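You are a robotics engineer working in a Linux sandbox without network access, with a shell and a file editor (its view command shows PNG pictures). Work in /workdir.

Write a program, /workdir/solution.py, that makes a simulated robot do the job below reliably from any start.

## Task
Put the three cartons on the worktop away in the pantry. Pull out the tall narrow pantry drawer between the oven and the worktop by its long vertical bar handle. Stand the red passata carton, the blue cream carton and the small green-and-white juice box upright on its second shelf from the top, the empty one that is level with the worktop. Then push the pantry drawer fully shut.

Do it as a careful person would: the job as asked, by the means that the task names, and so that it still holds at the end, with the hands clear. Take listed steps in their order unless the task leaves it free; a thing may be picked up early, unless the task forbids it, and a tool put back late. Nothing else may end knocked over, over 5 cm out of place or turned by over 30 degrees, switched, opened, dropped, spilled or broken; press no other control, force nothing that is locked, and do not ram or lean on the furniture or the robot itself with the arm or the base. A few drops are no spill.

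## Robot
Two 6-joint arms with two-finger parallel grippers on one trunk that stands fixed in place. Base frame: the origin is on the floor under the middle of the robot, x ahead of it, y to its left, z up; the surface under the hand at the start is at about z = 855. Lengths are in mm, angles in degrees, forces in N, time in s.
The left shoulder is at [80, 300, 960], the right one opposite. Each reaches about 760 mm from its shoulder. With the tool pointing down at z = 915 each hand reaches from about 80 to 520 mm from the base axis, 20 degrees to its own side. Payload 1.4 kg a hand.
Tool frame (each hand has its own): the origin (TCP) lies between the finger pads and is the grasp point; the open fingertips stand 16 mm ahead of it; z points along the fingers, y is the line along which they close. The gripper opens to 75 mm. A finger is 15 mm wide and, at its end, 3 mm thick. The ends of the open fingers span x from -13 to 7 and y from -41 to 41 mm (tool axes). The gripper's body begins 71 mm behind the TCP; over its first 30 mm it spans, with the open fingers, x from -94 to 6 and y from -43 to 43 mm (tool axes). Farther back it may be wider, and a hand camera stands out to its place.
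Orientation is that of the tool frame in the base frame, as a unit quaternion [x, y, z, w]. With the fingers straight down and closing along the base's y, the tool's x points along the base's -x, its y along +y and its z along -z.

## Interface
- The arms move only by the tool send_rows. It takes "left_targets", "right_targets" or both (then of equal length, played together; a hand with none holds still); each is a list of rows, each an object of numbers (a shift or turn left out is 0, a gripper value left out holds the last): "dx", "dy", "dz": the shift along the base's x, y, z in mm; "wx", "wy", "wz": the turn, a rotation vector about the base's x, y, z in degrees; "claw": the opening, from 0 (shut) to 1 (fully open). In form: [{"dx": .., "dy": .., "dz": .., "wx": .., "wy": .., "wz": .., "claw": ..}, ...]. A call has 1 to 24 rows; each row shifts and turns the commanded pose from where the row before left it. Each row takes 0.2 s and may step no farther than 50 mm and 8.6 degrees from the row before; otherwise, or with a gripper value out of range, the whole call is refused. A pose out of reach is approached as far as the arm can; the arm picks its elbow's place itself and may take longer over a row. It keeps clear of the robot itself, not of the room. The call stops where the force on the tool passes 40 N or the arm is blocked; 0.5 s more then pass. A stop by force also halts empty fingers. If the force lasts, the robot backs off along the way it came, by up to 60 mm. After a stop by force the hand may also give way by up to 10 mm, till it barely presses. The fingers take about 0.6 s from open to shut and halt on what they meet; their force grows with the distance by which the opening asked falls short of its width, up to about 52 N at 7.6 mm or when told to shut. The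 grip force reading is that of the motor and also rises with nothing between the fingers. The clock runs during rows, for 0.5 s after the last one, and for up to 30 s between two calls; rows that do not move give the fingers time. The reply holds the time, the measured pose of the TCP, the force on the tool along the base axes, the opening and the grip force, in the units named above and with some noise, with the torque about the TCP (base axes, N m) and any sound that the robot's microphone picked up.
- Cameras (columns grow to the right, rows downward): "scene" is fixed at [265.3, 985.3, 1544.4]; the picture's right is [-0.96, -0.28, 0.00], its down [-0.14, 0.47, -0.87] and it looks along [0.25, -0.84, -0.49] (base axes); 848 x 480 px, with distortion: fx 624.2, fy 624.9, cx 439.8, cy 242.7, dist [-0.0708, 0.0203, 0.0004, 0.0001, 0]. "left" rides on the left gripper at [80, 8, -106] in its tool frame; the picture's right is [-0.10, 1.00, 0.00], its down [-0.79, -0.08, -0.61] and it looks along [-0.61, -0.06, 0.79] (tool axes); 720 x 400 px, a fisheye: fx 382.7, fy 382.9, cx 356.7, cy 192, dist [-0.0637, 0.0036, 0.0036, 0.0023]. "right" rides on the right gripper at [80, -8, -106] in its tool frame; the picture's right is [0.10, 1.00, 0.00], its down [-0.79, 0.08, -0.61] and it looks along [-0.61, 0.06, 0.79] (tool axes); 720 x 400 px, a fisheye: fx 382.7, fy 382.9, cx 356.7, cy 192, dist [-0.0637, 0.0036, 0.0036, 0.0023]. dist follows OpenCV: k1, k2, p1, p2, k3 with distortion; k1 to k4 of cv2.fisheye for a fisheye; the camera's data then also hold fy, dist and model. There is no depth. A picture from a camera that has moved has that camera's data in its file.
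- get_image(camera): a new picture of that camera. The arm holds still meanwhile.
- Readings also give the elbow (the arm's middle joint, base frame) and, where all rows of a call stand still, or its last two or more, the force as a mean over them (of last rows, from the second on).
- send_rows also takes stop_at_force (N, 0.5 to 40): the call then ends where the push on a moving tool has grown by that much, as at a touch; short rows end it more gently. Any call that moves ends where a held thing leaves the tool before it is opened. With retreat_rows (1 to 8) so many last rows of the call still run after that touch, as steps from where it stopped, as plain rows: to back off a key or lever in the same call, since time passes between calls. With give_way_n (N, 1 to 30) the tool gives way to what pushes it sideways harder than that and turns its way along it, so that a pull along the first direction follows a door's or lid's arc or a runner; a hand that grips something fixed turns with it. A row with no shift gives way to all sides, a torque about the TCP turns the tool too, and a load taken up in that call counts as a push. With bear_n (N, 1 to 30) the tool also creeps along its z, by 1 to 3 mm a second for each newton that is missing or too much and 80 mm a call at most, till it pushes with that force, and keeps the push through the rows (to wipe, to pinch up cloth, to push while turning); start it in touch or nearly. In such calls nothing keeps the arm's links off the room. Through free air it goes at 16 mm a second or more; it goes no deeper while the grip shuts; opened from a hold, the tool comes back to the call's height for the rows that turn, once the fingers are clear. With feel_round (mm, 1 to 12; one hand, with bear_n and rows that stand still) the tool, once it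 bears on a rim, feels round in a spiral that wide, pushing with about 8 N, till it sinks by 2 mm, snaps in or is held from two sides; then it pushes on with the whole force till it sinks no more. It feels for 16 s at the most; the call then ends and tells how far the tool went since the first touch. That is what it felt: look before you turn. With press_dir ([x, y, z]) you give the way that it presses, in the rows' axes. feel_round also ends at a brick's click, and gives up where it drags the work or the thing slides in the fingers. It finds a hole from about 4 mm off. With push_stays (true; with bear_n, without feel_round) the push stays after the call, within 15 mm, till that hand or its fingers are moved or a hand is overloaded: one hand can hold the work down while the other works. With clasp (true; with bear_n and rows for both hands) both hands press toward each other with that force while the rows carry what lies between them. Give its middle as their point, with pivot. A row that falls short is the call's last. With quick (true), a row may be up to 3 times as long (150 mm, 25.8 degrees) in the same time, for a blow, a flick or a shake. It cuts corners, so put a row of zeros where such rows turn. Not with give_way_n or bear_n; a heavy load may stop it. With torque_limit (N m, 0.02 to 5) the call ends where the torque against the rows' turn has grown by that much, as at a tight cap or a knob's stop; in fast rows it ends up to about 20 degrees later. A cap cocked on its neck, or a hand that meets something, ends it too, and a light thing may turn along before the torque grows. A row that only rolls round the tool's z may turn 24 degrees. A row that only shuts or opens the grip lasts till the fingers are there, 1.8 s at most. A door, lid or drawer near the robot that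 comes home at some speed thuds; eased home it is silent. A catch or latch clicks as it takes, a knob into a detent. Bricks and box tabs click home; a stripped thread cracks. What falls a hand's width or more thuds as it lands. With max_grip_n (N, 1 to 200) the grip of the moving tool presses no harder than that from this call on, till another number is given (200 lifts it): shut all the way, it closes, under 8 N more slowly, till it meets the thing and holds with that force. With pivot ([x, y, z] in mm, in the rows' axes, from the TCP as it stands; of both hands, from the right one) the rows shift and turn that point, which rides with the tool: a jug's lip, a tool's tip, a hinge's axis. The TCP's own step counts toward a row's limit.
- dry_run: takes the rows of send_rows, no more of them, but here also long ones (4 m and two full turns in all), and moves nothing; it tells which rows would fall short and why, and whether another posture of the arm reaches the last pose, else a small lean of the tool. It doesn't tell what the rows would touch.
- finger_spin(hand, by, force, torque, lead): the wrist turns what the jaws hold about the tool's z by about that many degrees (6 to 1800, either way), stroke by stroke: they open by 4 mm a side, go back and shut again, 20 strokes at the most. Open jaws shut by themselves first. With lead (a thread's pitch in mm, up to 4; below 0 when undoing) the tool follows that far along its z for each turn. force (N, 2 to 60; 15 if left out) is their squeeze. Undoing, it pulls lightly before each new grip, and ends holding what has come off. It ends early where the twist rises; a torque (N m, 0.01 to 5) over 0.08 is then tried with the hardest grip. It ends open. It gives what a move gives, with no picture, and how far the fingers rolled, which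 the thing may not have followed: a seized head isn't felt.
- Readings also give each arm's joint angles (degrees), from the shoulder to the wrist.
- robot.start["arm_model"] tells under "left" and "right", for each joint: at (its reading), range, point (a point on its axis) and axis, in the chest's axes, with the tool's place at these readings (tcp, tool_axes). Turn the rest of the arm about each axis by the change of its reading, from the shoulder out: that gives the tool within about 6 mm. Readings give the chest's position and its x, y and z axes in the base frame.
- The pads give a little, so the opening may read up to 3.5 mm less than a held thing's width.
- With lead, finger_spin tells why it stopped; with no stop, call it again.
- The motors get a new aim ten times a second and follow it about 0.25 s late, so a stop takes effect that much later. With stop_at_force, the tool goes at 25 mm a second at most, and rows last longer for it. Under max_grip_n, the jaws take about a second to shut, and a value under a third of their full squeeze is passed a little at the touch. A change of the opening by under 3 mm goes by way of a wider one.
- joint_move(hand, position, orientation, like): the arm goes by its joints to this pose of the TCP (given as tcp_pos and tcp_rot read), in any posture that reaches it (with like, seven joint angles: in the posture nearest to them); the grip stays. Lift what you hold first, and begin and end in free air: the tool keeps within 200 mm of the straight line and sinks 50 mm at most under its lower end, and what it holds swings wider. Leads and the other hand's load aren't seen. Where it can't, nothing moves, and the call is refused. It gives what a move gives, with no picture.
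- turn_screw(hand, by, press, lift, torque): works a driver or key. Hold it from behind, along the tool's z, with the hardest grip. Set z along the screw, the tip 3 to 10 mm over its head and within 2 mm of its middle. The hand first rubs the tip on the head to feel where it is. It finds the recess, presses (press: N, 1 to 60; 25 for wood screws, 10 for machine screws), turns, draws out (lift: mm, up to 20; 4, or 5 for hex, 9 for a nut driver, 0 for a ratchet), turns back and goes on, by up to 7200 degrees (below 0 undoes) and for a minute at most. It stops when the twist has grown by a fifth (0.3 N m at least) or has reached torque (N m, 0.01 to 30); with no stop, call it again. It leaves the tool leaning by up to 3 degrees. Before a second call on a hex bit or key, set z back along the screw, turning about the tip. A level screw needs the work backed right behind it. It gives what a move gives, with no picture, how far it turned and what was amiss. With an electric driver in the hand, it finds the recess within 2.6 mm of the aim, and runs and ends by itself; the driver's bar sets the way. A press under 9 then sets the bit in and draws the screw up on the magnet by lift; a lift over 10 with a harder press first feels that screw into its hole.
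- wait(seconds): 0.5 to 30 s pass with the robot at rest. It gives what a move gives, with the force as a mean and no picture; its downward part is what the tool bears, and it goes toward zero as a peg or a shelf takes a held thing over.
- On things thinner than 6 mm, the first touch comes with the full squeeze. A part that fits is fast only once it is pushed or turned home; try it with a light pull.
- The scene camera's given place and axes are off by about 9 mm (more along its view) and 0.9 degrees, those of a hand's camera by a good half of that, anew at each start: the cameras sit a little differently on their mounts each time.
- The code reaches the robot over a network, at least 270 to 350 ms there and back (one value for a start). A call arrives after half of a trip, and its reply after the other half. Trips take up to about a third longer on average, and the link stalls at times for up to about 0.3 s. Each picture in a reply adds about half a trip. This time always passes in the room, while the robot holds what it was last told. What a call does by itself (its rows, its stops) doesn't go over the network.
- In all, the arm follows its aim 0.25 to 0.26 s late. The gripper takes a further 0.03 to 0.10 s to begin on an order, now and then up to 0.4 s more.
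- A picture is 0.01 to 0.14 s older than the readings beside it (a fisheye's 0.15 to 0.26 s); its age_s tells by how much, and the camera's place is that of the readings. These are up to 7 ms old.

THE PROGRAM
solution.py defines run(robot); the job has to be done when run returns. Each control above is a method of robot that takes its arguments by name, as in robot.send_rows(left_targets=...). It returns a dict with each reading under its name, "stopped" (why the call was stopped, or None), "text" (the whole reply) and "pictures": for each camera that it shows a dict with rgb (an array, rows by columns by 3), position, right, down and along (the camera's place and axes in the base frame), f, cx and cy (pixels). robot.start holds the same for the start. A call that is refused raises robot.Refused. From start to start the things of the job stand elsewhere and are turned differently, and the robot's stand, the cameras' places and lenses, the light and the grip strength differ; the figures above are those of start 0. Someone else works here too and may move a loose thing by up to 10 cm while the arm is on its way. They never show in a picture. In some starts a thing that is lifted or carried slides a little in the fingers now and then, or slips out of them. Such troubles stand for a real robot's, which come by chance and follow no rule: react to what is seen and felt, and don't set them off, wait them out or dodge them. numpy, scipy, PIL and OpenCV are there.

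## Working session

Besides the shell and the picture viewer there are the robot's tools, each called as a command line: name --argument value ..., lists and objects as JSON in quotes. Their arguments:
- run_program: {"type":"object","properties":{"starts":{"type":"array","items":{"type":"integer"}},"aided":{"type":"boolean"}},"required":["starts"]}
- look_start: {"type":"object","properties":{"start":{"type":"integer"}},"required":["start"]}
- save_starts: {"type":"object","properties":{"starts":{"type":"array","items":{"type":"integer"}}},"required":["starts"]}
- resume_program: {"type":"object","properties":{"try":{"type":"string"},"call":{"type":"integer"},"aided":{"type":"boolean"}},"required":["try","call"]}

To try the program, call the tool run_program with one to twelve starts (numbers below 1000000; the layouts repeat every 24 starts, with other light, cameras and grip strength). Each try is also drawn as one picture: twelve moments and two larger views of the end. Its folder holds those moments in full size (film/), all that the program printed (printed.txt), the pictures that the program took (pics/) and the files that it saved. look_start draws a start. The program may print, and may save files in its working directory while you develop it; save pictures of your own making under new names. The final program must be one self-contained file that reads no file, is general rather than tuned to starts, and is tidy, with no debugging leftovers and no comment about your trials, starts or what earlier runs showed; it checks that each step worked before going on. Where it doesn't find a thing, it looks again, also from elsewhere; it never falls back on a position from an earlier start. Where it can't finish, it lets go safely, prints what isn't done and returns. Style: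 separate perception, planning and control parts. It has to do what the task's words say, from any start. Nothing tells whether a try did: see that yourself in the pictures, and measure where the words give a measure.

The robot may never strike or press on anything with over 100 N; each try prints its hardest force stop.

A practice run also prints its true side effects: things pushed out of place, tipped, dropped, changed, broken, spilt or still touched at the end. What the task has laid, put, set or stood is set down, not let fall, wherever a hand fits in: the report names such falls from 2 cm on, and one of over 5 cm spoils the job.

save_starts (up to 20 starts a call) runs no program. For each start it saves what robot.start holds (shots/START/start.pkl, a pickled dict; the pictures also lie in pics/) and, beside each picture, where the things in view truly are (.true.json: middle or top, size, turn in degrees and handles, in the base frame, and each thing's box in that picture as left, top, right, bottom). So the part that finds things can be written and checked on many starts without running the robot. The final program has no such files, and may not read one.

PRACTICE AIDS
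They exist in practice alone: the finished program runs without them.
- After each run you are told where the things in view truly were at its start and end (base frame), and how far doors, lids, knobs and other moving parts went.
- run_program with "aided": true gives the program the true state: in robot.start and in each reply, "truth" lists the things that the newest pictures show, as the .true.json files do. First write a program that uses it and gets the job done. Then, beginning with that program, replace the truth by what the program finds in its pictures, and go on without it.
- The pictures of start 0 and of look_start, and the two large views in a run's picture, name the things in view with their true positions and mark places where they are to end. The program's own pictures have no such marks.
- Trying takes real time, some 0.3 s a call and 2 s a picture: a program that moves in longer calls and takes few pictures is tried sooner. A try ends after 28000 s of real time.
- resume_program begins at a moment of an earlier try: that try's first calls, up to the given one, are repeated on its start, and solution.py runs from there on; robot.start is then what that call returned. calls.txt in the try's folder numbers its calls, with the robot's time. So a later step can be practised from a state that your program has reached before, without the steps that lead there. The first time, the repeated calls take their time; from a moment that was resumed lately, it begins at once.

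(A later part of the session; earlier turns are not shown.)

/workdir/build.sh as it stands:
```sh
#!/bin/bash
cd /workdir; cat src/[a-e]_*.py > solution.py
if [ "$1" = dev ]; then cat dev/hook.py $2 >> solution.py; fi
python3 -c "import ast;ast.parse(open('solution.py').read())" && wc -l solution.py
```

```bash
cd /workdir && sed -n 361,690p src/b_perception.py
```

```text
        def shifts_of(marks, old, new):
            return marks.offsets(changed(self, mean=new).frame(view), marks.moves * [new[-1] - old[-1], 0, 0])

        prior = self if view.camera == "scene" else self.loosened(view.camera, JOINT_DRIFT)
        fit = fit_edges(prior.mean, prior.cov, marks_at, shifts_of, 2.5)
        return changed(self, mean=fit.mean, cov=fit.cov, score=self.score + fit.score) if fit.found > 0.3 else prior

    def calibrated(self, views):
        """Fit all pictures. Each gets a turn to go first, so that one false match cannot mislead the rest."""
        results = []
        for first in range(len(views)):
            layout = self
            for view in views[first:] + views[:first]:
                layout = layout.fitted(view)
            results.append(layout)
        return max(results, key=lambda layout: layout.score)


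def kitchen_yaws(view):
    """Ways in which the robot may face, from the directions of level lines in the picture."""
    lines = cv2.createLineSegmentDetector().detect(view.grey.astype(np.uint8))[0][:, 0]
    ends = [view.rays(lines[:, i:i + 2]) @ view.given.R.T for i in (0, 2)]
    normal = unit(np.cross(*ends))
    length = np.linalg.norm(lines[:, :2] - lines[:, 2:], axis=1)
    level = (np.abs(normal[:, 2]) > 0.15) & (np.abs(normal[:, 2]) < 0.97) & (length > 20)
    angles = np.degrees(np.arctan2(normal[level, 1], normal[level, 0])) % 90
    votes = gaussian_filter1d(np.histogram(angles, 180, (0, 90), weights=length[level])[0], 2, mode="wrap")
    tops = np.flatnonzero((votes > np.roll(votes, 1)) & (votes >= np.roll(votes, -1)))
    tops = tops[np.argsort(-votes[tops])[:3]] / 2 + 0.25
    return [yaw for top in tops for yaw in -top - np.arange(0, 360, 90) if -215 < yaw < -55]


def find_kitchen(view, mounts):
    """Layouts that fit the scene picture, the best first."""
    grey = np.log(cv2.GaussianBlur(view.grey, (0, 0), 1) + 25)
    dx, dy = cv2.Sobel(grey, -1, 1, 0) / 8, cv2.Sobel(grey, -1, 0, 1) / 8
    strength, facing = np.minimum(np.hypot(dx, dy) / 0.04, 1), np.degrees(np.arctan2(dy, dx))
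    maps = []
    for angle in np.arange(0, 360, 15):
        lines = cv2.blur(strength * (np.abs(wrap(facing - angle)) < 15), (3, 3))
        maps.append(cv2.GaussianBlur(cv2.dilate(lines, np.ones((11, 11), np.uint8)), (0, 0), 3))
    maps, guesses = np.array(maps), []
    for yaw in kitchen_yaws(view):
        stands = grid(np.arange(100, 900, 14), np.arange(-300, 1000, 14), [0], [yaw])
        camera = upright(stands) @ view.given
        edges = kitchen_edges(0, np.array([500, 500, 1500]))
        points = np.linspace(edges[:, :3], edges[:, 3:6], 14, axis=1)[:, 1:-1].reshape(-1, 3)
        edges = np.repeat(edges, 12, 0)
        pixels = view.pixels(camera.into(points))
        along = view.pixels(camera.into(points + (edges[:, 3:6] - edges[:, :3]) / 13)) - pixels
        darker = view.pixels(camera.into(points + edges[:, 6:9])) - pixels
        flip = along[..., 0] * darker[..., 1] > along[..., 1] * darker[..., 0]
        bins = np.round(np.degrees(np.arctan2(along[..., 1], along[..., 0])) / 15 + 6 + 12 * flip).astype(int) % 24
        inside = ((pixels > 0) & (pixels < np.array(grey.shape[::-1]) - 1)).all(-1)
        column, row = np.moveaxis(pixels * inside[..., None], -1, 0).astype(int)
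        weight = inside * np.minimum(np.linalg.norm(along, axis=-1), 40)
        score = ((maps[bins, row, column] - 0.15) * weight).sum(1)
        for _ in range(5):
            best = np.argmax(score)
            guesses.append((score[best], stands[best, [0, 1, 3]]))
            score[np.linalg.norm(stands - stands[best], axis=1) < 45] = -np.inf
    guesses.sort(key=lambda guess: -guess[0])
    layouts = [Layout(stand, mounts).fitted(view) for _, stand in guesses[:12]]
    return sorted(layouts, key=lambda layout: -layout.score)


# ---- coloured patches: where the cartons are

RED, GREEN, BLUE, YELLOW = np.eye(4)
LABELS = {CREAM: (22, 89.5, 114), JUICE: (18, 77, 98.5)}
# The colours of the body and the lid, and the prints on the long faces as (half width, low, high, colour).
LOOKS = {CUP: (RED, RED, []),
         PASSATA: (RED, RED, [(32, 76, 89, 0.5 * RED + 0.2 * YELLOW), (22, 108, 115, 0.6 * RED)]),
         CREAM: (BLUE, BLUE, [(*LABELS[CREAM], 0.05 * BLUE), (13, 54, 81, 0.45 * BLUE), (16, 12, 42, 0.7 * RED)]),
         JUICE: (0.7 * GREEN, YELLOW,
                 [(*LABELS[JUICE], 0.1 * GREEN), (18, 57, 65, 0.3 * GREEN), (12, 14, 40, 0.6 * RED)])}


@cache
def colour_patches(kind, size):
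    """Rows (centre, normal, area, colour) that tile the coloured parts of a thing's surface."""
    rows, (body, lid, prints) = [], LOOKS[kind]
    half_x, half_y, height = kind.half_x, kind.half_y, kind.height

    def cells(low, high):
        borders = np.linspace(low, high, int(np.ceil((high - low) / size)) + 1)
        return (borders[1:] + borders[:-1]) / 2, borders[1] - borders[0]

    def cone(low, high, radius_low, radius):
        (arcs, arc), (zs, rise), (xs, dx) = cells(0, 2 * np.pi * radius), cells(low, high), cells(-radius, radius)
        for angle, z in grid(arcs / radius, zs):
            r, out = np.interp(z, (low, high), (radius_low, radius)), np.array([np.cos(angle), np.sin(angle)])
            rows.append([*(r * out), z, *out, 0, arc * rise * r / radius, *lid])
        rows.extend([x, y, high, 0, 0, 1, dx * dx, *lid] for x, y in grid(xs, xs) if np.hypot(x, y) < radius)

    if kind is CUP:
        cone(0, height, 27, half_x)
        return np.array(rows)
    cone(height + 5, height + LID_HEIGHT, LID_RADIUS, LID_RADIUS)
    (xs, dx), (ys, dy), (zs, dz) = cells(-half_x, half_x), cells(-half_y, half_y), cells(0, height)
    rows.extend([x, y, height, 0, 0, 1, dx * dy, *(0.8 * body + 0.15 * lid)]
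                for x, y in grid(xs, ys) if np.hypot(x, y) > 18)
    for sign in (1, -1):
        for x, z in grid(xs, zs):
            colour = next((ink for half, low, high, ink in prints if abs(x) < half and low < z < high), body)
            rows.append([x, sign * half_y, z, 0, sign, 0, dx * dz, *colour])
        band, rise = cells(height - 0.9 * half_y, height)
        end = [(y, z, dy * rise, body) for y, z in grid(ys, band)
               if height - z < max(0.47 * half_y, 0.9 * (half_y - abs(y)))]
        end += [(y, z, 2 * dz, 0.5 * body) for y, z in grid((1 - half_y, half_y - 1), zs[zs < band[0]])]
        rows.extend([sign * half_x, y, z, sign, 0, 0, area, *colour] for y, z, area, colour in end)
    return np.array(rows)


def carton_edges(kind, frame, eye):
    """The outline of a carton's ink, in rows like the kitchen's edges, as seen from eye."""
    rows, top = [], kind.height + 1

    def line(face, points, ink_inside):
        """Points (right, up) run anticlockwise on the face."""
        for a, b in itertools.pairwise(np.array(points, float)):
            ends, inward = face.out(np.array([(*a, 0), (*b, 0)])), unit(np.array([a[1] - b[1], b[0] - a[0], 0]))
            rows.append([*ends.ravel(), *(face.R @ inward * (1 if ink_inside else -1)), 1, 0])

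    sizes = [(kind.half_x, kind.half_y), (kind.half_y, kind.half_x)] * 2
    faces = [frame @ Frame(R=spin(2, 90 * i)) @ Frame((depth, 0, 0), np.eye(3)[[2, 0, 1]])
             for i, (depth, _) in enumerate(sizes)]
    facing = [unit(face.into(eye[None])[0] - [0, top / 2, 0])[2] for face in faces]
    from_above = frame.into(eye[None])[0, 2] > top
    for i, (face, (_, half)) in enumerate(zip(faces, sizes)):
        if (facing[i] > 0) != from_above:
            line(face, [(half, top), (-half, top)], True)
        if facing[i] <= 0:
            continue
        line(face, [(-half, 0), (half, 0)], True)
        if facing[(i + 1) % 4] <= 0:
            line(face, [(half + 0.5, 0), (half + 0.5, top)], True)
        if facing[i - 1] <= 0:
            line(face, [(-half - 0.5, top), (-half - 0.5, 0)], True)
        if facing[i] > 0.15 and i % 2 == 0:
            x, z, flap = half - 2, top - 0.5 * half, 0.45 * half
            line(face, [(x, 2), (x, z), (flap, z), (0, z - flap), (-flap, z), (-x, z), (-x, 2), (x, 2)], False)
        elif facing[i] > 0.15 and kind in LABELS:
            x, low, high = LABELS[kind]
            line(face, [(x, low), (x, high), (-x, high), (-x, low), (x, low)], False)
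    return np.array(rows).reshape(-1, 11)


def corners(kind):
    body = grid((-kind.half_x, kind.half_x), (-kind.half_y, kind.half_y), (0, kind.height))
    lid = grid((-LID_RADIUS, LID_RADIUS), (-LID_RADIUS, LID_RADIUS), [kind.height + LID_HEIGHT])
    return body if kind is CUP else np.r_[body, lid]


@dataclass
class Sighting:
    """A fit of a thing: its place with covariance, the pixels it explains, the share of its colour that was
    found where it should be, the share of it that was not hidden, and the share of its outline found."""
    place: np.ndarray
    cov: np.ndarray
    pixels: float = 0.0
    match: float = 0.0
    shown: float = 0.0
    outline: float = 0.0

    @property
    def usable(self):
        return self.match > 0.3 and self.shown > 0.3 and self.pixels > 60

    @property
    def sure(self):
        return self.usable and self.shown > 0.5 and (self.match + self.outline > 1.15 or self.match > 0.85)

    @property
    def merit(self):
        return self.pixels * (0.5 + self.outline) * (0.5 + self.shown)


class Finder:
    """Lays models of things on one picture: roughly by their colours, then closely by their outlines."""

    def __init__(self, view, frame, screens):
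        self.view, self.frame, self.screens = view, frame, screens
        height, width = view.grey.shape
        pixels = grid(np.arange(0, height, 4) + 1.5, np.arange(0, width, 4) + 1.5)[:, ::-1]
        depth = free_path(frame.p, view.rays(pixels) @ frame.R.T, screens).reshape(height // 4, width // 4)
        self.depth = view.free * cv2.resize(depth.astype(np.float32), (width, height), None, 0, 0, cv2.INTER_NEAREST)

    def without(self, kind, place):
        """A finder that leaves out a thing which stands at this place."""
        hidden = self.view.outline(self.frame.into(upright(place).out(corners(kind))))
        return changed(self, depth=self.depth * ~hidden, screens=self.screens + thing_blocks(kind, place))

    def compare(self, kind, frames, colours, size):
        """For each frame: the pixels explained, those in sight that could be, and those if nothing were hidden."""
        patches = colour_patches(kind, size)
        local = self.frame.inverse() @ frames
        points, own = local.out(patches[:, :3]), patches[:, 7:]
        distance = np.linalg.norm(points, axis=-1)
        facing = np.maximum(-(points * (patches[:, 3:6] @ np.swapaxes(local.R, -1, -2))).sum(-1), 0)
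        area = patches[:, 6] * facing / distance ** 3 * self.view.focal.prod()
        pixels = self.view.pixels(points)
        shown = area * (sample(self.depth, pixels) > distance - 25)
        full = (own ** 2).sum(1)
        agreement = 2 * np.einsum("...pc,pc->...p", sample(colours, pixels), own) - full
        return (shown * agreement).sum(-1), shown @ full, area @ full

    def by_colour(self, kind, frames_of, guess, spread):
        """Search within about `spread` of the guess for the parameters x at which frames_of(x) fits best."""
        rng = np.random.default_rng(0)
        scale = self.view.focal[0] / np.linalg.norm(frames_of(guess).p + [0, 0, 60] - self.frame.p)
        size = 4 if scale > 1.2 else 6
        colours = cv2.GaussianBlur(self.view.colours, (0, 0), max(0.6, 0.35 * size * scale))
        whole = max(self.compare(kind, frames_of(guess[None]), colours, size)[2][0], 1.0)
        mean, cov = guess, np.diag(np.square(spread))
        for _ in range(6):
            xs = np.vstack([mean, rng.multivariate_normal(mean, cov, 70)])
            score = 100 * self.compare(kind, frames_of(xs), colours, size)[0] / whole
            best = xs[np.argsort((((xs - guess) / spread) ** 2).sum(1) / 2 - score)[:12]]
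            cov = 0.75 * (best - mean).T @ (best - mean) / len(best) + 0.25 * cov
            mean = best[:6].mean(0)
        return mean

    def by_outline(self, kind, frames_of, starts, cov):
        """The best fit of the outline within `cov` of any of the starts; the first start if there is none."""
        def marks_at(x):
            edges = carton_edges(kind, frames_of(x), self.frame.p)
            return EdgeMarks(self.view.inked, self.frame, edges, self.screens, spacing=5)

        def shifts_of(marks, old, new):
            return marks.offsets(frames_of(old) @ frames_of(new).inverse() @ self.frame)

        fits = [fit_edges(start, cov, marks_at, shifts_of, 2.5, tries=600) for start in starts if kind is not CUP]
        fit = max((fit for fit in fits if fit.found > 0.45), key=lambda fit: fit.score, default=EdgeFit(starts[0], cov))
        found, shown, whole = np.ravel(self.compare(kind, frames_of(fit.mean[None]), self.view.colours, 3))
        return Sighting(fit.mean.copy(), fit.cov, found, found / (shown + 1), shown / (whole + 1), fit.found)

    def standing(self, kind, guess):
        """Fit a thing that stands near the guessed place. Its distance is the more in doubt the flatter the view."""
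        rough = self.by_colour(kind, upright, guess, np.array([12, 12, 1, 15]))
        ray = rough[:3] + [0, 0, 50] - self.frame.p
        distance = np.linalg.norm(ray)
        along = np.r_[unit(ray[:2]), 0, 0] * min(0.1 * distance, (4 + distance / 200) * distance / abs(ray[2]))
        across = 3 + distance / 300
        cov = np.outer(along, along) + np.diag(np.array([across, across, 1 + distance / 250, 10]) ** 2)
        seen = self.by_outline(kind, upright, [rough, guess, rough + [0, 0, 0, 14], rough - [0, 0, 0, 14]], cov)
        camera_error = 1.5 + distance / 200
        seen.cov = seen.cov + np.diag(np.array([camera_error, camera_error, 0, 2]) ** 2)
        seen.place[2] = guess[2]
        return seen

    def held(self, hold, tool):
        """Fit a carton in the fingers of the tool; the sighting's place is (twist, pitch, height, back, aside)."""
        def frames_of(x):
            twist, pitch, height, back, aside = np.moveaxis(x, -1, 0)
            carton = replace(hold, twist=twist, pitch=pitch, height=height, back=back).carton()
            return tool @ Frame(stack(0, aside, 0)) @ carton

        slides = np.array([(0, 0, 0), (0, 10, 0), (0, 12, 10), (0, 24, 0), (0, 25, 12), (0, 38, 12), (0, 0, 12),
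                           (12, 5, 0), (-12, 5, 0)])
        starts = [hold.twist, hold.pitch, hold.height, hold.back, 0] + np.pad(slides, ((0, 0), (1, 1)))
        spread = np.array([8 if hold.by_lid else 1.5, 4, 5, 5, 1.5])
        return self.by_outline(hold.kind, frames_of, starts, np.diag(spread ** 2))

    def lacks(self, kind, place):
        """Whether the thing would show plainly at this place, but does not."""
        found, shown, whole = np.ravel(self.compare(kind, upright(place[None]), self.view.colours, 4))
        return shown > max(200, 0.6 * whole) and found < -0.5 * shown

    def search(self, kind, spots, known=None):
        """The best fit of a thing at its known place, else on any of the spots (u, v, z), or None."""
        colour = (self.view.colours @ LOOKS[kind][0]).astype(np.float32) * (self.depth > 0)
        colour = cv2.dilate(colour, np.ones((7, 7), np.uint8))
        spine = grid([0], [0], np.arange(15, kind.height + 10, 12))
        spots = spots[(sample(colour, self.view.pixels(self.frame.into(spots[:, None] + spine))) > 0.5).any(1)]
        if not len(spots):
            return None
        sightings = [] if known is None else [self.standing(kind, known)]
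        if sightings and sightings[0].sure and np.linalg.norm(sightings[0].place[:2] - known[:2]) < 10:
            return sightings[0]
        yaws = [0] if kind is CUP else np.arange(0, 180, 22.5)
        places = np.c_[np.repeat(spots, len(yaws), 0), np.tile(yaws, len(spots))]
        score = self.compare(kind, upright(places), cv2.GaussianBlur(self.view.colours, (0, 0), 2), 12)[0]
        while len(sightings) < 4 and score.max() > max([20] + [0.4 * seen.pixels for seen in sightings]):
            guess = places[np.argmax(score)]
            sightings.append(self.standing(kind, guess))
            score[(np.linalg.norm(places[:, :2] - guess[:2], axis=1) < 40)
                  & (np.abs(wrap(places[:, 3] - guess[3], 180)) < 30)] = -np.inf
        return max((seen for seen in sightings if seen.usable), key=lambda seen: seen.merit, default=None)


WORKTOP_SPOTS = grid(np.arange(WALL + 20, WORKTOP_FRONT, 12), np.arange(185, 960, 12), [WORKTOP])


def find_things(finder, kinds, known):
    """Sightings of these things on the worktop. Red shows on the cup, the passata and the others' prints,
    so the blue and the green carton go first, and then the red thing that explains more."""
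    sightings = {}
    for group in ([CREAM], [JUICE], [PASSATA, CUP], [PASSATA, CUP]):
        rest = finder
        for kind, place in known.items():
            if kind not in group and (kind in (CREAM, JUICE) or kind not in kinds) and kind not in sightings:
                rest = rest.without(kind, place)
        for kind, seen in sightings.items():
            rest = rest.without(kind, seen.place)
        found = {kind: rest.search(kind, WORKTOP_SPOTS, known.get(kind))
                 for kind in group if kind in kinds and kind not in sightings}
        found = {kind: seen for kind, seen in found.items() if seen}
        if found:
            kind = max(found, key=lambda kind: found[kind].pixels)
            sightings[kind] = found[kind]
    return sightings


def merged(old, new):
    """What is known of a thing's place after a new sighting. A sure one far from the old means it was moved."""
    if old is None:
        return new
    change = new.place - old.place
    change[3] = wrap(change[3], 180)
    loose = old.cov + np.diag([2, 2, 2, 1])
    weight = np.linalg.inv(loose + new.cov)
    if change @ weight @ change > 16:
        return new if new.sure else old
    return replace(new, place=old.place + loose @ weight @ change * [1, 1, 0, 1], cov=loose @ weight @ new.cov)
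```

```bash
cd /workdir && cat src/c_planning.py
```

```text
# ======================================================================================================
# Planning
# ======================================================================================================

METRIC = np.array([1, 1, 1, 3.5, 3.5])
LEAST_GAP, LEAST_SLACK = 4.0, 1.0
CARRY_LIFT, BAR_GRIP, BAR_DEPTH, BAR_STANDOFF = 35.0, 46.0, 5.0, 65.0
SOLID_BLOCKS = len(fixed_blocks() + pantry_blocks(0))
OVER_WORKTOP = block((WALL, WORKTOP_FRONT), (172, 1000), (WORKTOP, WORKTOP + 135))
SKEWS = (0, -5, 5, -10, 10, -16, 16, -22, 22)
RELAY_COST, LID_COST = 10.0, 12.0


def gap_cost(gap):
    return np.where(gap < LEAST_GAP, np.inf, 12 * np.exp((LEAST_GAP - np.maximum(gap, 0)) / 7))


def slack_cost(slack):
    return np.where(slack < LEAST_SLACK, np.inf, 5 * np.exp((LEAST_SLACK - np.maximum(slack, 0)) / 6))


def backed_off(pose, distance):
    """The pose, drawn back along its fingers."""
    shift = -tool_frame(pose).R[..., 2] * distance
    return pose + np.concatenate([shift, np.zeros(shift.shape[:-1] + (2,))], -1)


@dataclass(frozen=True)
class Hold:
    """How a carton sits in the fingers: they head `twist` off its x with this pitch,
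    and the TCP is `height` over its foot and `back` short of its middle."""
    kind: Kind
    twist: float
    pitch: float
    height: float
    back: float
    by_lid: bool = False

    @property
    def depth(self):
        return LID_RADIUS if self.by_lid else self.kind.half_y if self.twist else self.kind.half_x

    @property
    def width(self):
        return 2 * (LID_RADIUS if self.by_lid else self.kind.half_x if self.twist else self.kind.half_y)

    def pose(self, u, v, z, heading, tilt=0):
        """The hand's pose with the carton's foot at (u, v, z) and its top leaning toward the hand by `tilt`."""
        R = spin(2, heading) @ spin(1, -np.asarray(tilt))
        tcp = stack(u, v, z) + (R @ stack(-self.back, 0, self.height)[..., None])[..., 0]
        return stack(*np.moveaxis(tcp, -1, 0), heading, self.pitch - tilt)

    def place(self, pose):
        """Where the carton is with the hand at this pose."""
        foot = (tool_frame(pose) @ self.carton()).p
        return stack(*np.moveaxis(foot, -1, 0), pose[..., 3] - self.twist)

    def carton(self):
        """The carton's frame in the tool frame."""
        return tool_frame(self.pose(0, 0, 0, self.twist)).inverse()

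    def load(self):
        spheres = carton_spheres(self.kind)
        return np.c_[self.carton().out(spheres[:, :3]), spheres[:, 3]]

    @cached_property
    def spheres(self):
        return np.concatenate([hand_spheres(self.width), self.load()])

    @cached_property
    def standoff(self):
        """How far the hand must draw back to be clear of the carton."""
        distances = np.arange(40, 160, 10.0)
        fingers = hand_spheres(0)
        tools = tool_frame(backed_off(self.pose(0, 0, 0, np.full(len(distances), self.twist)),
                                      distances[:, None]))
        gap = gaps(tools.out(fingers[:, :3]), fingers[:, 3], thing_blocks(self.kind, np.zeros(4))).min(1)
        return distances[np.argmax(gap > 22)]

    @cached_property
    def cost(self):
        """Low where the grip is near the centre of mass and the palm is clear of the carton."""
        load = self.load()
        palm = (load[:, 2] - load[:, 3]).min() + 64
        if self.by_lid:
            return LID_COST + self.back / 2
        sway = abs(self.back) / 6 + max(0.0, self.kind.height * 0.52 - self.height) / 6
        return float(gap_cost(palm + 3)) + sway + max(0.0, self.height - self.kind.height + 32) / 6


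@cache
def holds_of(kind):
    """Holds on the body, and on the lid for a carton that offers no two faces."""
    holds = [Hold(kind, twist, pitch, kind.height - below, back * (kind.half_y if twist else kind.half_x))
             for twist, pitch, below, back in itertools.product(
                 (0, 90), (8, 15, 21, 26, 32, 42, 56, 72, 88), (66, 57, 47, 36, 25), (0, 0.25, 0.5))]
    holds += [Hold(kind, twist, pitch, kind.height + 10 + min(pitch, 35) / 5, back, by_lid=True)
              for twist, (pitch, back) in itertools.product(
                  range(0, 180, 15), ((-4, 7), (0, 4), (10, 0), (25, 0), (45, 0)))]
    return [hold for hold in holds if hold.width < FULL_GRIP - 15 and hold.cost < 8 + LID_COST * hold.by_lid]


@dataclass
class Move:
    """A planned part of the job: poses to go through in straight lines, and what that costs."""
    cost: float = np.inf
    side: str = None
    hold: Hold = None
    poses: np.ndarray = None


def cheapest(moves):
    return min(moves, key=lambda move: move.cost, default=Move())


class Space:
    """What one arm can do among a set of obstacles."""

    def __init__(self, side, chain, blocks):
        self.side, self.chain, self.blocks = side, chain, blocks

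    def gap(self, readings, spheres):
        """The least distance from the obstacles, and of the hand from its own upper arm."""
        *links, tool = self.chain.links(readings)
        arm = np.concatenate([link.out(part[:, :3]) for link, part in zip(links, LINK_SPHERES)], -2)
        hand = tool.out(spheres[:, :3])
        own = block((0, 0), (0, 0), (-30, UPPER_ARM[2]), 42)
        return np.min([gaps(arm, np.concatenate(LINK_SPHERES)[:, 3], self.blocks).min(-1),
                       gaps(hand, spheres[:, 3], self.blocks).min(-1),
                       gaps(links[0].into(hand), spheres[:, 3], [own]).min(-1)], 0)

    def margins(self, poses, spheres):
        readings = self.chain.readings(tool_frame(poses))
        return self.gap(readings, spheres), self.chain.slack(readings)

    def costs(self, stages, cost=0.0, keep=None):
        """The cost of candidates that each pass through all stages (poses, spheres on the tool).
        With `keep`, only so many of the best are followed from one stage to the next."""
        readings = [self.chain.readings(tool_frame(poses)) for poses, _ in stages]
        cost = cost + 2 * slack_cost(np.min([self.chain.slack(q) for q in readings], 0))
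        for q, (_, spheres) in zip(readings, stages):
            alive = np.flatnonzero(np.isfinite(cost))
            if not len(alive):
                break
            cost[alive] += gap_cost(self.gap(q[alive], spheres))
            if keep:
                cost[np.argsort(cost)[keep:]] = np.inf
        return cost

    def around(self, turn, radius, z, swing, pitch):
        """Poses given by their direction and distance from the arm's base."""
        turn = turn + self.chain.ahead
        u, v = self.chain.base.p[:2]
        return stack(u + radius * np.cos(np.radians(turn)), v + radius * np.sin(np.radians(turn)),
                     z, turn + swing, pitch)

    def route(self, start, goal, spheres, level=False):
        """Poses that lead clear of everything from start to goal; `level` keeps a load from tipping."""
        rng = np.random.default_rng(0)
        ends = np.array([start, goal])
        end_gaps, end_slacks = self.margins(ends, spheres)

        def usable(poses, margin):
            gap, slack = self.margins(poses, spheres)
            away = np.linalg.norm((poses[:, None] - ends) * METRIC, axis=2)
            return ((gap > np.minimum(margin, (end_gaps - 3 + away * 0.15).min(1)))
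                    & (slack > np.minimum(3, (end_slacks - 1.5 + away * 0.02).min(1))))

        def passable(a, b, margin):
            poses = np.linspace(a, b, int(np.linalg.norm((b - a) * METRIC) / 12) + 2)
            steps = np.diff(self.chain.readings(tool_frame(poses)), axis=0)
            return np.abs(steps).max() < 12 and usable(poses, margin).all()

        for margin, count in ((30, 600), (20, 1500), (12, 3000), (6, 6000)):
            if passable(start, goal, margin):
                return ends[1:]
            line = start + (goal - start) * rng.choice([0, 1, *np.linspace(0, 1, 9)], (count, 1))
            spread = rng.choice([25, 60, 130, 220], (count, 1)) / METRIC * [1, 1, 0.6, 0.8, 0.5 * (not level)]
            nodes = line + rng.normal(size=(count, 5)) * spread
            nodes = nodes[nodes[:, 2] > ends[:, 2].min() - 5]
            nodes = np.concatenate([ends, nodes[usable(nodes, margin + 3)][:700]])
            path = shortest_path(nodes, lambda a, b: passable(a, b, margin))
            if path is not None:
                return path
        raise Trouble(f"no free way for the {self.side} arm")


def shortest_path(nodes, passable):
    """A short way from the first node to the second. Links are only tested once a way needs them."""
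    lengths = np.linalg.norm((nodes[:, None] - nodes) * METRIC, axis=2)
    weights = np.where(lengths <= np.sort(lengths, 1)[:, :20][:, -1:], lengths ** 1.2 + 20, 0)
    weights = np.maximum(weights, weights.T)
    tested = {}
    while len(tested) < 500:
        before = dijkstra(weights, indices=0, return_predecessors=True)[1]
        if before[1] < 0:
            return None
        way = [1]
        while way[0]:
            way.insert(0, before[way[0]])
        for i, j in zip(way, way[1:]):
            if (i, j) not in tested:
                tested[i, j] = passable(nodes[i], nodes[j])
            if not tested[i, j]:
                weights[i, j] = weights[j, i] = 0
        if all(tested[link] for link in zip(way, way[1:])):
            short = []
            while len(way) > 1:
                skip = next(k for k in range(len(way) - 1, 0, -1) if k == 1 or passable(nodes[way[0]], nodes[way[k]]))
                way = way[skip:]
                short.append(way[0])
            return nodes[short]
    return None


class Planner:
    """Plans for the world as it is known at one moment."""

    def __init__(self, layout, places):
        self.robot, self.opening, self.places = layout.robot, max(layout.opening, 0.0), places
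        self.chains, self.mounts = {side: layout.chain(side) for side in SIDES}, layout.mounts
        self.shelf_moves = {}

    def space(self, side, without=None, opening=None, extra=()):
        opening = self.opening if opening is None else opening
        blocks = fixed_blocks() + pantry_blocks(opening) + keep_out_blocks(opening) + trunk_blocks(self.robot)
        if without != "bar":
            blocks.append(block((opening, opening), (0, 0), (231, 1418), BAR_RADIUS))
        for kind, place in self.places.items():
            if kind != without:
                blocks += thing_blocks(kind, place + [(opening - self.opening) * on_shelf(place), 0, 0, 0])
        return Space(side, self.chains[side], blocks + list(extra))

    def park(self, side):
        """A folded pose, turned aside from the work and from wherever the drawer may go."""
        space = self.space(side, extra=[block((0, TRAVEL + 20), (-150, 150), (0, 1450))])
        turns = np.arange(0, 110, 10)
        poses = space.around(turns * SIDES[side], 300, 1120, 0, 40)
        gap, slack = space.margins(poses, hand_spheres(FULL_GRIP))
        return poses[np.argmin(np.abs(turns - 70) / 10 - gap + slack_cost(slack))]

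    def viewpoint(self, space, lens, targets, near, earlier=(), distance=450):
        """A pose well clear of everything, not far from `near`, whose camera sees many of the targets from
        about this distance and is turned otherwise than at the earlier poses."""
        rng = np.random.default_rng(len(earlier))
        poses = space.around(*rng.uniform((-100, 180, 900, -55, 5), (100, 680, 1230, 55, 85), (9000, 5)).T)
        cameras = tool_frame(poses) @ self.mounts[space.side]
        local = cameras.into(targets)
        ranges = np.linalg.norm(local, axis=-1)
        shown = sample(cv2.blur(lens.free, (41, 41), borderType=cv2.BORDER_CONSTANT), lens.pixels(local))
        shown = shown * np.exp(-np.log(ranges / distance) ** 2)
        cost = np.linalg.norm((poses - near) * METRIC, axis=1) / 150
        for pose in earlier:
            cost += 6 * np.exp(-np.linalg.norm((poses - pose) * METRIC, axis=1) / 150)
        slack = space.chain.slack(space.chain.readings(tool_frame(poses)))
        best = np.argsort(cost + slack_cost(slack - 4) - 20 * shown.mean(1))[:600]
        gap, slack = space.margins(poses[best], hand_spheres(FULL_GRIP))
        eyes = np.repeat(cameras.p[best], len(targets), 0)
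        paths = free_path(eyes, unit(np.tile(targets, (len(best), 1)) - eyes), space.blocks[:SOLID_BLOCKS])
        shown = shown[best] * (paths.reshape(len(best), -1) > ranges[best] - 15)
        cost = cost[best] + slack_cost(slack - 4) + gap_cost(gap - 26) - 20 * shown.mean(1)
        if not np.isfinite(cost).any():
            raise Trouble(f"no free viewpoint for the {space.side} hand")
        return poses[best[np.argmin(cost)]]

    # ---- the drawer

    def stroke(self, side, openings, whole):
        """Poses that hold the bar at each opening, with a pose clear of the bar at either end.
        Unless `whole`, the stroke may stop short where going on would be awkward."""
        chain, fingers = self.chains[side], hand_spheres(BAR_GRIP)
        grips = grid((940, 1010, 1080), (0, 12), np.arange(100, 261, 5))
        headings = chain.unwound(grips[:, 2])
        change = np.abs(headings[:, None] - headings)
        turning = np.where((grips[:, None, :2] == grips[:, :2]).all(2) & (change < 6), change / 15, np.inf)
        best, ways, total = Move(), None, None
        for step, opening in enumerate(openings):
            if step and not whole and not self.drawer_fits(opening):
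                break
            space = self.space(side, "bar", opening)
            poses = backed_off(stack(opening, 0, grips[:, 0], headings, grips[:, 1]), -BAR_DEPTH)
            clear = backed_off(poses, BAR_STANDOFF)
            holding = space.costs([(poses, fingers)]) / 4 + np.abs(grips[:, 2] - 180) / 300
            leaving = space.costs([(clear, fingers)]) + 2 * holding
            if step == 0:
                ways, total = np.stack([clear, poses], 1), leaving + np.abs(grips[:, 0] - 1010) / 70
            else:
                before = np.argmin(total + turning, 1)
                ways = np.concatenate([ways[before], poses[:, None]], 1)
                total = (total + turning).min(1) + holding
            i = np.argmin(total + leaving)
            if step == len(openings) - 1 or not whole:
                cost = total[i] + leaving[i] + (openings[-1] - opening) * 0.3
                best = cheapest([best, Move(cost, side, None, np.r_[ways[i], clear[i:i + 1]])])
        return best

    def drawer_fits(self, opening):
        """Whether the drawer, pulled out so far, stays clear of the robot's trunk."""
        front = beads([(-58, -140, 835), (-58, 140, 835), (-58, 0, 835), (0, 0, 835), (0, 0, 960)], 8, 15)
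        return gaps(front[:, :3] + [opening, 0, 0], front[:, 3], trunk_blocks(self.robot)).min() > 12

    def pull(self, sides=SIDES):
        openings = np.linspace(self.opening, TRAVEL - 15, 35)
        return cheapest(self.stroke(side, openings, False) for side in sides)

    def push(self, sides=SIDES):
        openings = np.linspace(self.opening, 0, int(self.opening / 12.5) + 2)
        return cheapest(self.stroke(side, openings, True) for side in sides)

    # ---- the cartons

    def grasps(self, space, hold, places, skews):
        """For each place, the cost and the poses (clear, grasp, lifted) of the best way to take this hold."""
        options = grid((0, 180), [skew for skew in skews if abs(skew) < 6 or not hold.by_lid])
        u, v, z, yaw = places.T[:, :, None]
        heading = space.chain.unwound(yaw + hold.twist + options.sum(1))
        grasp = hold.pose(u, v, z, heading).reshape(-1, 5)
        clear, lifted = backed_off(grasp, hold.standoff), grasp + [0, 0, CARRY_LIFT, 0, 0]
        skew = np.radians(np.abs(options[:, 1]))
        spare = FULL_GRIP / 2 - hold.width / 2 * np.cos(skew) - hold.depth * np.sin(skew)
        cost = np.tile(gap_cost(spare + 2) - gap_cost(spare.max() + 2) + np.degrees(skew) / 6, len(places))
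        fingers = hand_spheres(FULL_GRIP)
        cost = space.costs([(grasp, fingers), (clear, fingers), (lifted, hold.spheres)], cost)
        cost = cost.reshape(len(places), -1)
        best = np.arange(len(places)) * len(options) + cost.argmin(1)
        return cost.min(1), np.stack([clear, grasp, lifted], 1)[best]

    def picks(self, kind, sides=SIDES):
        """Ways to take the carton from where it stands, the best first."""
        moves = []
        for side in sides:
            space = self.space(side, kind)
            for hold in holds_of(kind):
                cost, poses = self.grasps(space, hold, self.places[kind][None], SKEWS)
                if np.isfinite(cost[0]):
                    moves.append(Move(cost[0] + hold.cost, side, hold, poses[0]))
        return sorted(moves, key=lambda move: move.cost)

    def shelve(self, side, hold):
        """Poses (outside, over the rail, inside, low, down, clear) that stand the held carton on the shelf.
        It may go in foot first, which keeps the hand from under the shelf above."""
        if hold.by_lid or hold.pitch > 50:
            return Move()
        key = (side, hold.kind, hold.width, hold.pitch, hold.height, hold.back)
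        if key not in self.shelf_moves:
            self.shelf_moves[key] = self.search_shelf(side, hold)
        return replace(self.shelf_moves[key], hold=hold)

    def search_shelf(self, side, hold):
        space = self.space(side, hold.kind)
        u, inset, heading, style = grid(np.arange(0, self.opening - 95, 15), (9, 18, 32, 60),
                                        np.arange(-150, -29, 10), (0, 1, 2)).T
        lift, tilt = np.array([(70, 0), (78, 12), (86, 24)])[style.astype(int)].T
        reach = np.abs(np.sin(np.radians(heading))) * hold.depth + np.abs(np.cos(np.radians(heading))) * hold.width / 2
        v = RAIL_SIDE - 4 - reach - inset
        outside, over, inside = (hold.pose(u, at, SHELF + lift, heading, tilt)
                                 for at in (RAIL_SIDE + reach + 35, RAIL_SIDE, v))
        low, down = hold.pose(u, v, SHELF + 22, heading), hold.pose(u, v, SHELF, heading)
        clear = backed_off(down, hold.standoff)
        fingers = hand_spheres(release_width(hold))
        stages = [(down, fingers), (low, hold.spheres), (inside, hold.spheres), (over, hold.spheres),
                  ((inside + low) / 2, hold.spheres), (outside, hold.spheres), (clear, fingers)]
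        cost = space.costs(stages, self.crowding(hold, u) + tilt / 12, keep=240)
        i = np.argmin(cost)
        return Move(cost[i], side, hold, np.array([outside[i], over[i], inside[i], low[i], down[i], clear[i]]))

    def crowding(self, hold, u):
        """The cost of leaving too little of the shelf to the cartons still to come."""
        shelved = [place[0] for place in self.places.values() if on_shelf(place)]
        ends = np.sort(stack(-60, *shelved, u, self.opening - 45), 1)
        stretches, to_come = np.diff(ends, axis=1), len(CARTONS) - 1 - len(shelved)
        if not to_come:
            return np.zeros(len(u))
        spacing = -np.sort(-np.concatenate([stretches / (n + 2) for n in range(to_come)], 1), 1)[:, to_come - 1]
        return 10 * np.exp((82 - spacing) / 10)

    def direct(self, picks):
        """The best of these picks for going straight on to the shelf."""
        best = Move()
        for pick in picks:
            if pick.cost < best.cost:
                total = pick.cost + self.shelve(pick.side, pick.hold).cost
                best = cheapest([best, replace(pick, cost=total)])
        return best

    def onward(self, kind):
        """Places on the worktop, with the cost of bringing the carton from each of them to the shelf."""
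        u, v, yaw = grid((0, 12, 30, 60, 110, 170), np.arange(240, 720, 40), np.arange(0, 180, 15)).T
        reach = np.abs(np.cos(np.radians(yaw))) * kind.half_x + np.abs(np.sin(np.radians(yaw))) * kind.half_y
        places = stack(WORKTOP_FRONT - 8 - reach - u, v, WORKTOP, yaw)
        total = np.full(len(places), np.inf)
        for side in SIDES:
            space = self.space(side, kind)
            rated = [(hold.cost + self.shelve(side, hold).cost, hold) for hold in holds_of(kind) if hold.pitch < 40]
            rated.sort(key=lambda pair: pair[0])
            for cost, hold in rated:
                if cost < total.min() + 3:
                    total = np.minimum(total, cost + self.grasps(space, hold, places, (0,))[0])
        total += 3 * np.exp(-u / 10)
        best = np.argsort(total)[:150]
        best = best[np.isfinite(total[best])]
        return places[best], total[best]

    def set_aside(self, side, hold, onward):
        """Poses (lifted, down, clear) that stand the held carton where it can be taken anew."""
        places, costs = onward
        if not len(places):
            return Move()
        cost, poses = self.grasps(self.space(side, hold.kind), hold, places, (0,))
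        i = np.argmin(cost + costs)
        return Move(cost[i] + costs[i], side, hold, poses[i, ::-1])

    def relayed(self, picks, onward):
        """The best of these picks for setting the carton down somewhere better."""
        best = Move()
        for pick in picks[:40]:
            total = pick.cost + self.set_aside(pick.side, pick.hold, onward).cost + RELAY_COST
            best = cheapest([best, replace(pick, cost=total)])
        return best


def on_shelf(place):
    return abs(place[1]) < RAIL_SIDE


def release_width(hold):
    return min(FULL_GRIP, hold.width + 24)
```

```bash
cd /workdir && cat dev/hook.py dev/lg.sh dev/t_see.py dev/data.py; timeout 500 python3 dev/t_see.py 007_start8 2>&1 | tail -40
```

```text
# ---------------- dev hook (not part of the final program) ----------------
import pickle as _pickle, time as _time, traceback as _tb
np.set_printoptions(linewidth=220, suppress=True, precision=1)
_LOG = []; _G = {}
_NAMES = {'passata carton': PASSATA, 'double cream carton': CREAM, 'juice box': JUICE, 'red cup': CUP}
def _short(a):
    if isinstance(a, Move): return f'Move({a.cost:.1f} {a.side} {_short(a.hold)})'
    if isinstance(a, Hold): return f'[{a.kind.name} t{a.twist:.0f} p{a.pitch:.0f} h{a.height:.0f} b{a.back:.0f}]'
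    if isinstance(a, Kind): return a.name
    if isinstance(a, np.ndarray): return str(a) if a.size < 7 else '[..]'
    if isinstance(a, (tuple, list)): return '(' + ','.join(_short(x) for x in a[:3]) + ')'
    if isinstance(a, View): return a.camera
    if isinstance(a, Sighting): return f'{a.place} m{a.match:.2f} s{a.shown:.2f} o{a.outline:.2f}'
    if isinstance(a, dict): return '{' + '; '.join(f'{_short(k)}: {_short(v)}' for k, v in a.items()) + '}'
    if isinstance(a, float): return f'{a:.1f}'
    return getattr(a, '__name__', None) or str(a)[:60]
def _truth(reply):
    out = {}
    for t in reply.get('truth') or []:
        if t['name'] == 'narrow pantry drawer':
            if 'K' not in _G:
                u = unit(np.array(t['axis'], float)); o = np.array(t['handles'][0]) * [1, 1, 0] - u * t['now']
                _G['K'] = Frame(o, np.array([u, [-u[1], u[0], 0], [0, 0, 1]]).T)
            out['op'] = t['now']
    for t in reply.get('truth') or []:
        if t['name'] in _NAMES and 'K' in _G:
            K = _G['K']; a = np.degrees(np.arctan2(K.R[1, 0], K.R[0, 0]))
            out[t['name'].split()[-2]] = np.r_[K.into(np.array([t['centre']], float))[0, :2], t['foot_top_z'][0], wrap(t['yaw'] - a, 180), t['tilt']]
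    return out
class _Spy:
    def __init__(s, robot):
        s._r = robot; s.start = robot.start; s.n = 0; s.Refused = robot.Refused; s._keep('start', {}, robot.start); _truth(robot.start)
    def _keep(s, name, kw, r):
        e = {k: v for k, v in r.items() if k not in ('pictures', 'arm_model')}
        e['pictures'] = {c: {**p, 'rgb': cv2.imencode('.png', np.asarray(p['rgb']))[1]} for c, p in (r.get('pictures') or {}).items()}
        job = _G.get('job')
        st = None
        if job is not None and job.layout is not None:
            st = dict(mean=job.layout.mean, cov=job.layout.cov, mounts={k: (m.p, m.R) for k, m in job.layout.mounts.items()},
                      places={k.name: p for k, p in job.places.items()}, held={k: (h.kind.name, h.twist, h.pitch, h.height, h.back, h.by_lid) for k, h in job.held.items()})
        _LOG.append(dict(name=name, kw=kw, reply=e, state=st, stack=list(_G.get('stack', []))))
    def __getattr__(s, name):
        def call(**kw):
            r = getattr(s._r, name)(**kw); s.n += 1; s._keep(name, kw, r); pad = '  ' * len(_G.get('stack', []))
            if name == 'send_rows':
                side = 'left' if 'left_targets' in kw else 'right'; job = _G['job']; aim = job.arms[side].chain.tool(job.arms[side].aim); got = reading_frame(r, side)
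                K = job.layout.robot.R if job.layout else np.eye(3)
                print(f"{pad}#{s.n} t{r['time_s']:.0f} {side[0]} n{len(kw[side + '_targets'])} at", job.pose(side) if job.layout else '', 'err', K @ (got.p - aim.p), 'rot %.1f' % np.degrees(Rotation.from_matrix(got.R @ aim.R.T).magnitude()),
                      'F', K @ r[side + '_contact_force'], 'w', r[side + '_grip_width'], r[side + '_finger_force'], r['stopped'] or '', *[f'{k}={v}' for k, v in r.items() if 'sound' in k or 'reach' in k or 'heard' in k])
            else:
                print(f'{pad}#{s.n} {name}', kw, 'TRUTH', _short(_truth(r)))
            return r
        return call
def _trace(cls, names):
    for name in names:
        def wrapped(self, *a, _f=getattr(cls, name), _n=name, **k):
            st = _G.setdefault('stack', []); pad = '  ' * len(st); t = _time.process_time()
            if _n not in _QUIET: print(f'{pad}> {_n}', *map(_short, a))
            st.append(_n)
            try: r = _f(self, *a, **k)
            except Exception as e:
                print(f'{pad}! {_n} {e!r}'); raise
            finally: st.pop()
            if _n == 'look': print(f'{pad}  layout', self.layout.mean[:3], self.layout.mean[Layout.PARTS[a[0]]], 'op %.1f' % self.layout.opening)
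            elif _n == 'check_hold': print(f'{pad}< hold', r, _short(self.held[a[0]]))
            elif r is not None and _n != 'calibrate': print(f'{pad}< {_n} cpu {_time.process_time() - t:.1f}', _short(r))
            return r
        setattr(cls, name, wrapped)
_QUIET = {'look', 'check_hold', 'note_things', 'regrasp'}
_SKIP = {'pose', 'space', 'go', 'planner', 'tool', 'study', 'travel', 'park'}
_trace(Job, [n for n, f in vars(Job).items() if callable(f) and not n.startswith('_') and n not in _SKIP])
_init = Job.__init__
def _init2(self, robot): _G['job'] = self; self.layout = None; _init(self, robot)
Job.__init__ = _init2
_run = run
def run(robot):
    spy = _Spy(robot)
    try: _run(spy)
    except Exception:
        print(_tb.format_exc())
        for c in ('scene', 'left', 'right'): spy.get_image(camera=c)
    finally:
        print('CPU', _time.process_time()); _pickle.dump(_LOG, open('log.pkl', 'wb'))
#!/bin/bash
# usage: lg.sh run from to  (call numbers)
grep -v "layout \[\|look_for\|regrasp\|> watch" runs/$1/printed.txt | sed -n "/#$2 /,/#$3 /p" | sed 's/get_image {.camera.: .\([a-z]*\).}/IMG \1/; s/ carton//g; s/  */ /g; s/\[ /[/g; s/\. / /g; s/\.\]/]/g; s/; red.*//; s/; cup.*//' | cut -c1-${4:-150}
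# t_see.py run... : accuracy of find_things on logged pictures
from data import *
from multiprocessing import Pool
def one(run):
    out=[]
    for d in pictures(run):
        if d['held'] or d['n']==0 and d['view'].camera!='scene' or d['view'].camera=='left' and d['stack'][0]!='put_cartons_away': continue
        tp={k:t[0] for k,t in d['truth'].items() if t[0][2]>853 and t[1]<3}
        kinds=[k for k in CARTONS if k in tp]+[CUP]
        if len(kinds)<2: continue
        v=d['view']; t0=time.time(); f=Finder(v,d['layout'].frame(v),d['layout'].screens(v))
        si=find_things(f,kinds,{k:p for k,p in d['places'].items()})
        line=f"{run[-7:]} {d['n']:3d} {v.camera[0]} {time.time()-t0:3.1f}s"
        for k in CARTONS:
            if k in si and k in tp:
                s=si[k]; e=s.place-tp[k]; e[3]=wrap(e[3],180); e[2]=0; ray=tp[k][:2]-f.frame.p[:2]; r=unit(ray); l=np.array([-r[1],r[0]])
                i=[0,1,3]; m=e[i]@np.linalg.solve(s.cov[np.ix_(i,i)],e[i])
                line+=f" |{k.name[0]} d{np.linalg.norm(ray):4.0f} {e[:2]@r:3.0f}/{np.sqrt(r@s.cov[:2,:2]@r):<2.0f}{e[:2]@l:3.0f}{e[3]:4.0f}/{np.sqrt(s.cov[3,3]):<2.0f} m{s.match*100:2.0f} s{s.shown*99:2.0f} o{s.outline*99:2.0f}{'S' if s.sure else ' '}{'!' if m>12 else ' '}"
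            else: line+=' |'+('-' if k in tp else ' ').ljust(37)
        out.append(line)
    return out
if __name__=='__main__':
    with Pool(2) as p:
        for o in p.map(one,sys.argv[1:]): print('\n'.join(o))
from lib import *
KINDS={k.name:k for k in (*CARTONS,CUP)}
def layout_of(st):
    L=Layout(st['mean'][:3],{k:Frame(p,R) for k,(p,R) in st['mounts'].items()}); L.mean=st['mean']; L.cov=st['cov']; return L
def pictures(run,first=0):
    """yield dict(n, view, layout, truth{kind:(place,tilt,raw)}, held, stack, places)"""
    L=pickle.load(open(f'runs/{run}/log.pkl','rb')); n0=int(run.split('start')[1])%24; read=L[0]['reply']
    T0={t['name']:t for t in L[0]['reply'].get('truth') or []}
    d=T0.get('narrow pantry drawer')
    if d:
        u=unit(np.array(d['axis'],float)); rob=Frame(np.array(d['handles'][0])*[1,1,0]-u*d['now'],np.array([u,[-u[1],u[0],0],[0,0,1]]).T).inverse()
    else: rob=true_robot(n0)
    a=np.degrees(np.arctan2(rob.R[1,0],rob.R[0,0]))
    cal=next(i for i,e in enumerate(L) if e['stack'] and e['stack'][0]!='survey') if any(e['stack'] and e['stack'][0]!='survey' for e in L) else len(L)-1
    for n,e in enumerate(L):
        if 'left_tcp_pos' in e['reply']: read=e['reply']
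        if n<first: continue
        for cam,p in e['reply']['pictures'].items():
            st=L[min(max(n+1,cal),len(L)-1)]['state']; lay=layout_of(st)
            v=mkview(cam,{**p,'rgb':cv2.imdecode(p['rgb'],1)},read)
            if cam!='scene': v.mask_hand(lay.mounts[cam],read[cam+'_grip_width'])
            tr={}
            for t in e['reply'].get('truth') or []:
                if t['name'] in NAMES: tr[NAMES[t['name']]]=(np.r_[rob.out(np.array([t['centre']],float))[0,:2],t['foot_top_z'][0],wrap(t['yaw']+a)],t['tilt'],t)
            held=e['state']['held'] if e['state'] else {}
            yield dict(n=n,view=v,layout=lay,truth=tr,held={s:Hold(KINDS[h[0]],*h[1:]) for s,h in held.items()},stack=e['stack'],rob=rob,read=read,
                       places={KINDS[k]:p for k,p in (e['state']['places'] if e['state'] else {}).items()})
_start8   0 s 4.3s |p d 798  -0/9   1   5/4  m89 s99 o79S  |c d 820  -3/9   0   1/3  m68 s99 o97S  |j d 499  -4/8   1  -1/4  m62 s99 o68S 
_start8  13 r 3.6s |p d 526   1/9   1   2/2  m65 s51 o72S  |c d 615  10/10  1  -4/3  m37 s99 o68   |j d 313  -1/5   0  -0/2  m112 s85 o72S 
_start8  15 r 3.9s |-                                     |c d 617   2/10  0  -1/4  m45 s50 o61   |j d 314  -1/4  -1  -0/2  m94 s99 o81S 
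_start8  17 r 5.1s |p d 539  75/13-14 -29/5  m80 s74 o86S! |c d 584  24/11 -4  -4/3  m42 s99 o83S  |j d 225   5/5  -3   2/3  m91 s67 o55S 
_start8  19 r 3.6s |p d 671  43/18-31 -76/5  m88 s62 o89S! |-                                     |j d 360  10/6  -7   1/2  m148 s35 o92  
_start8  21 r 4.1s |p d 617  26/9  -2   2/3  m85 s99 o70S  |c d 662  22/11 -5  -5/4  m51 s76 o89S  |j d 303   4/4  -6  -0/2  m81 s99 o80S 
_start8  23 s 3.6s |p d 798   0/9   1   5/4  m88 s99 o77S  |c d 820  -3/9   0   1/3  m68 s99 o97S  |-                                    
_start8  40 s 3.3s |p d 797  -0/9   1   5/4  m88 s99 o77S  |c d 819  -2/9   0   1/3  m66 s99 o97S  |-                                    
_start8  44 r 3.4s |-                                     |-                                     |j d 280  -2/4  -1  -0/2  m94 s99 o84S 
_start8  47 r 2.0s |-                                     |c d 434   2/7  -6  -2/3  m57 s83 o89S  |j d 191  12/3  -0  -1/3  m108 s90 o89S!
_start8  66 r 0.1s |-                                     |-                                     |                                     
_start8  69 r 3.2s |p d 270  -2/4   1   1/2  m90 s87 o71S  |c d 332  -6/4   0  -1/2  m70 s94 o76S  |                                     
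_start8  72 r 4.3s |p d 231  13/3   3   3/2  m78 s93 o89S! |c d 212  -4/3  -1  -0/2  m66 s79 o71S  |                                     
_start8  76 r 2.6s |p d 212   2/4  -2  -3/7  m77 s86 o88S  |c d 217   1/3   0   1/4  m77 s81 o87S  |                                     
_start8  79 r 2.1s |p d 372  -0/5  -1   1/2  m83 s99 o73S  |c d 439  -2/5  -1  -1/3  m64 s99 o69S  |                                     
_start8  82 r 2.4s |p d 276  -1/4   0   2/2  m91 s88 o71S  |c d 337  -5/5   0  -1/2  m65 s96 o74S  |                                     
_start8  86 r 2.3s |p d 218  -3/5  -0   4/4  m75 s84 o90S  |c d 209   0/3   1   6/2  m70 s77 o87S  |                                     
_start8 108 r 0.1s |-                                     |                                      |                                     
_start8 111 r 0.8s |p d 372  -4/4  -0   1/2  m82 s99 o76S  |                                      |                                     
_start8 116 r 1.0s |p d 219   1/3   2   5/2  m102 s95 o93S  |                                      |                                     
```

```bash
cd /workdir && ./build.sh dev
```

```text
1942 solution.py
```

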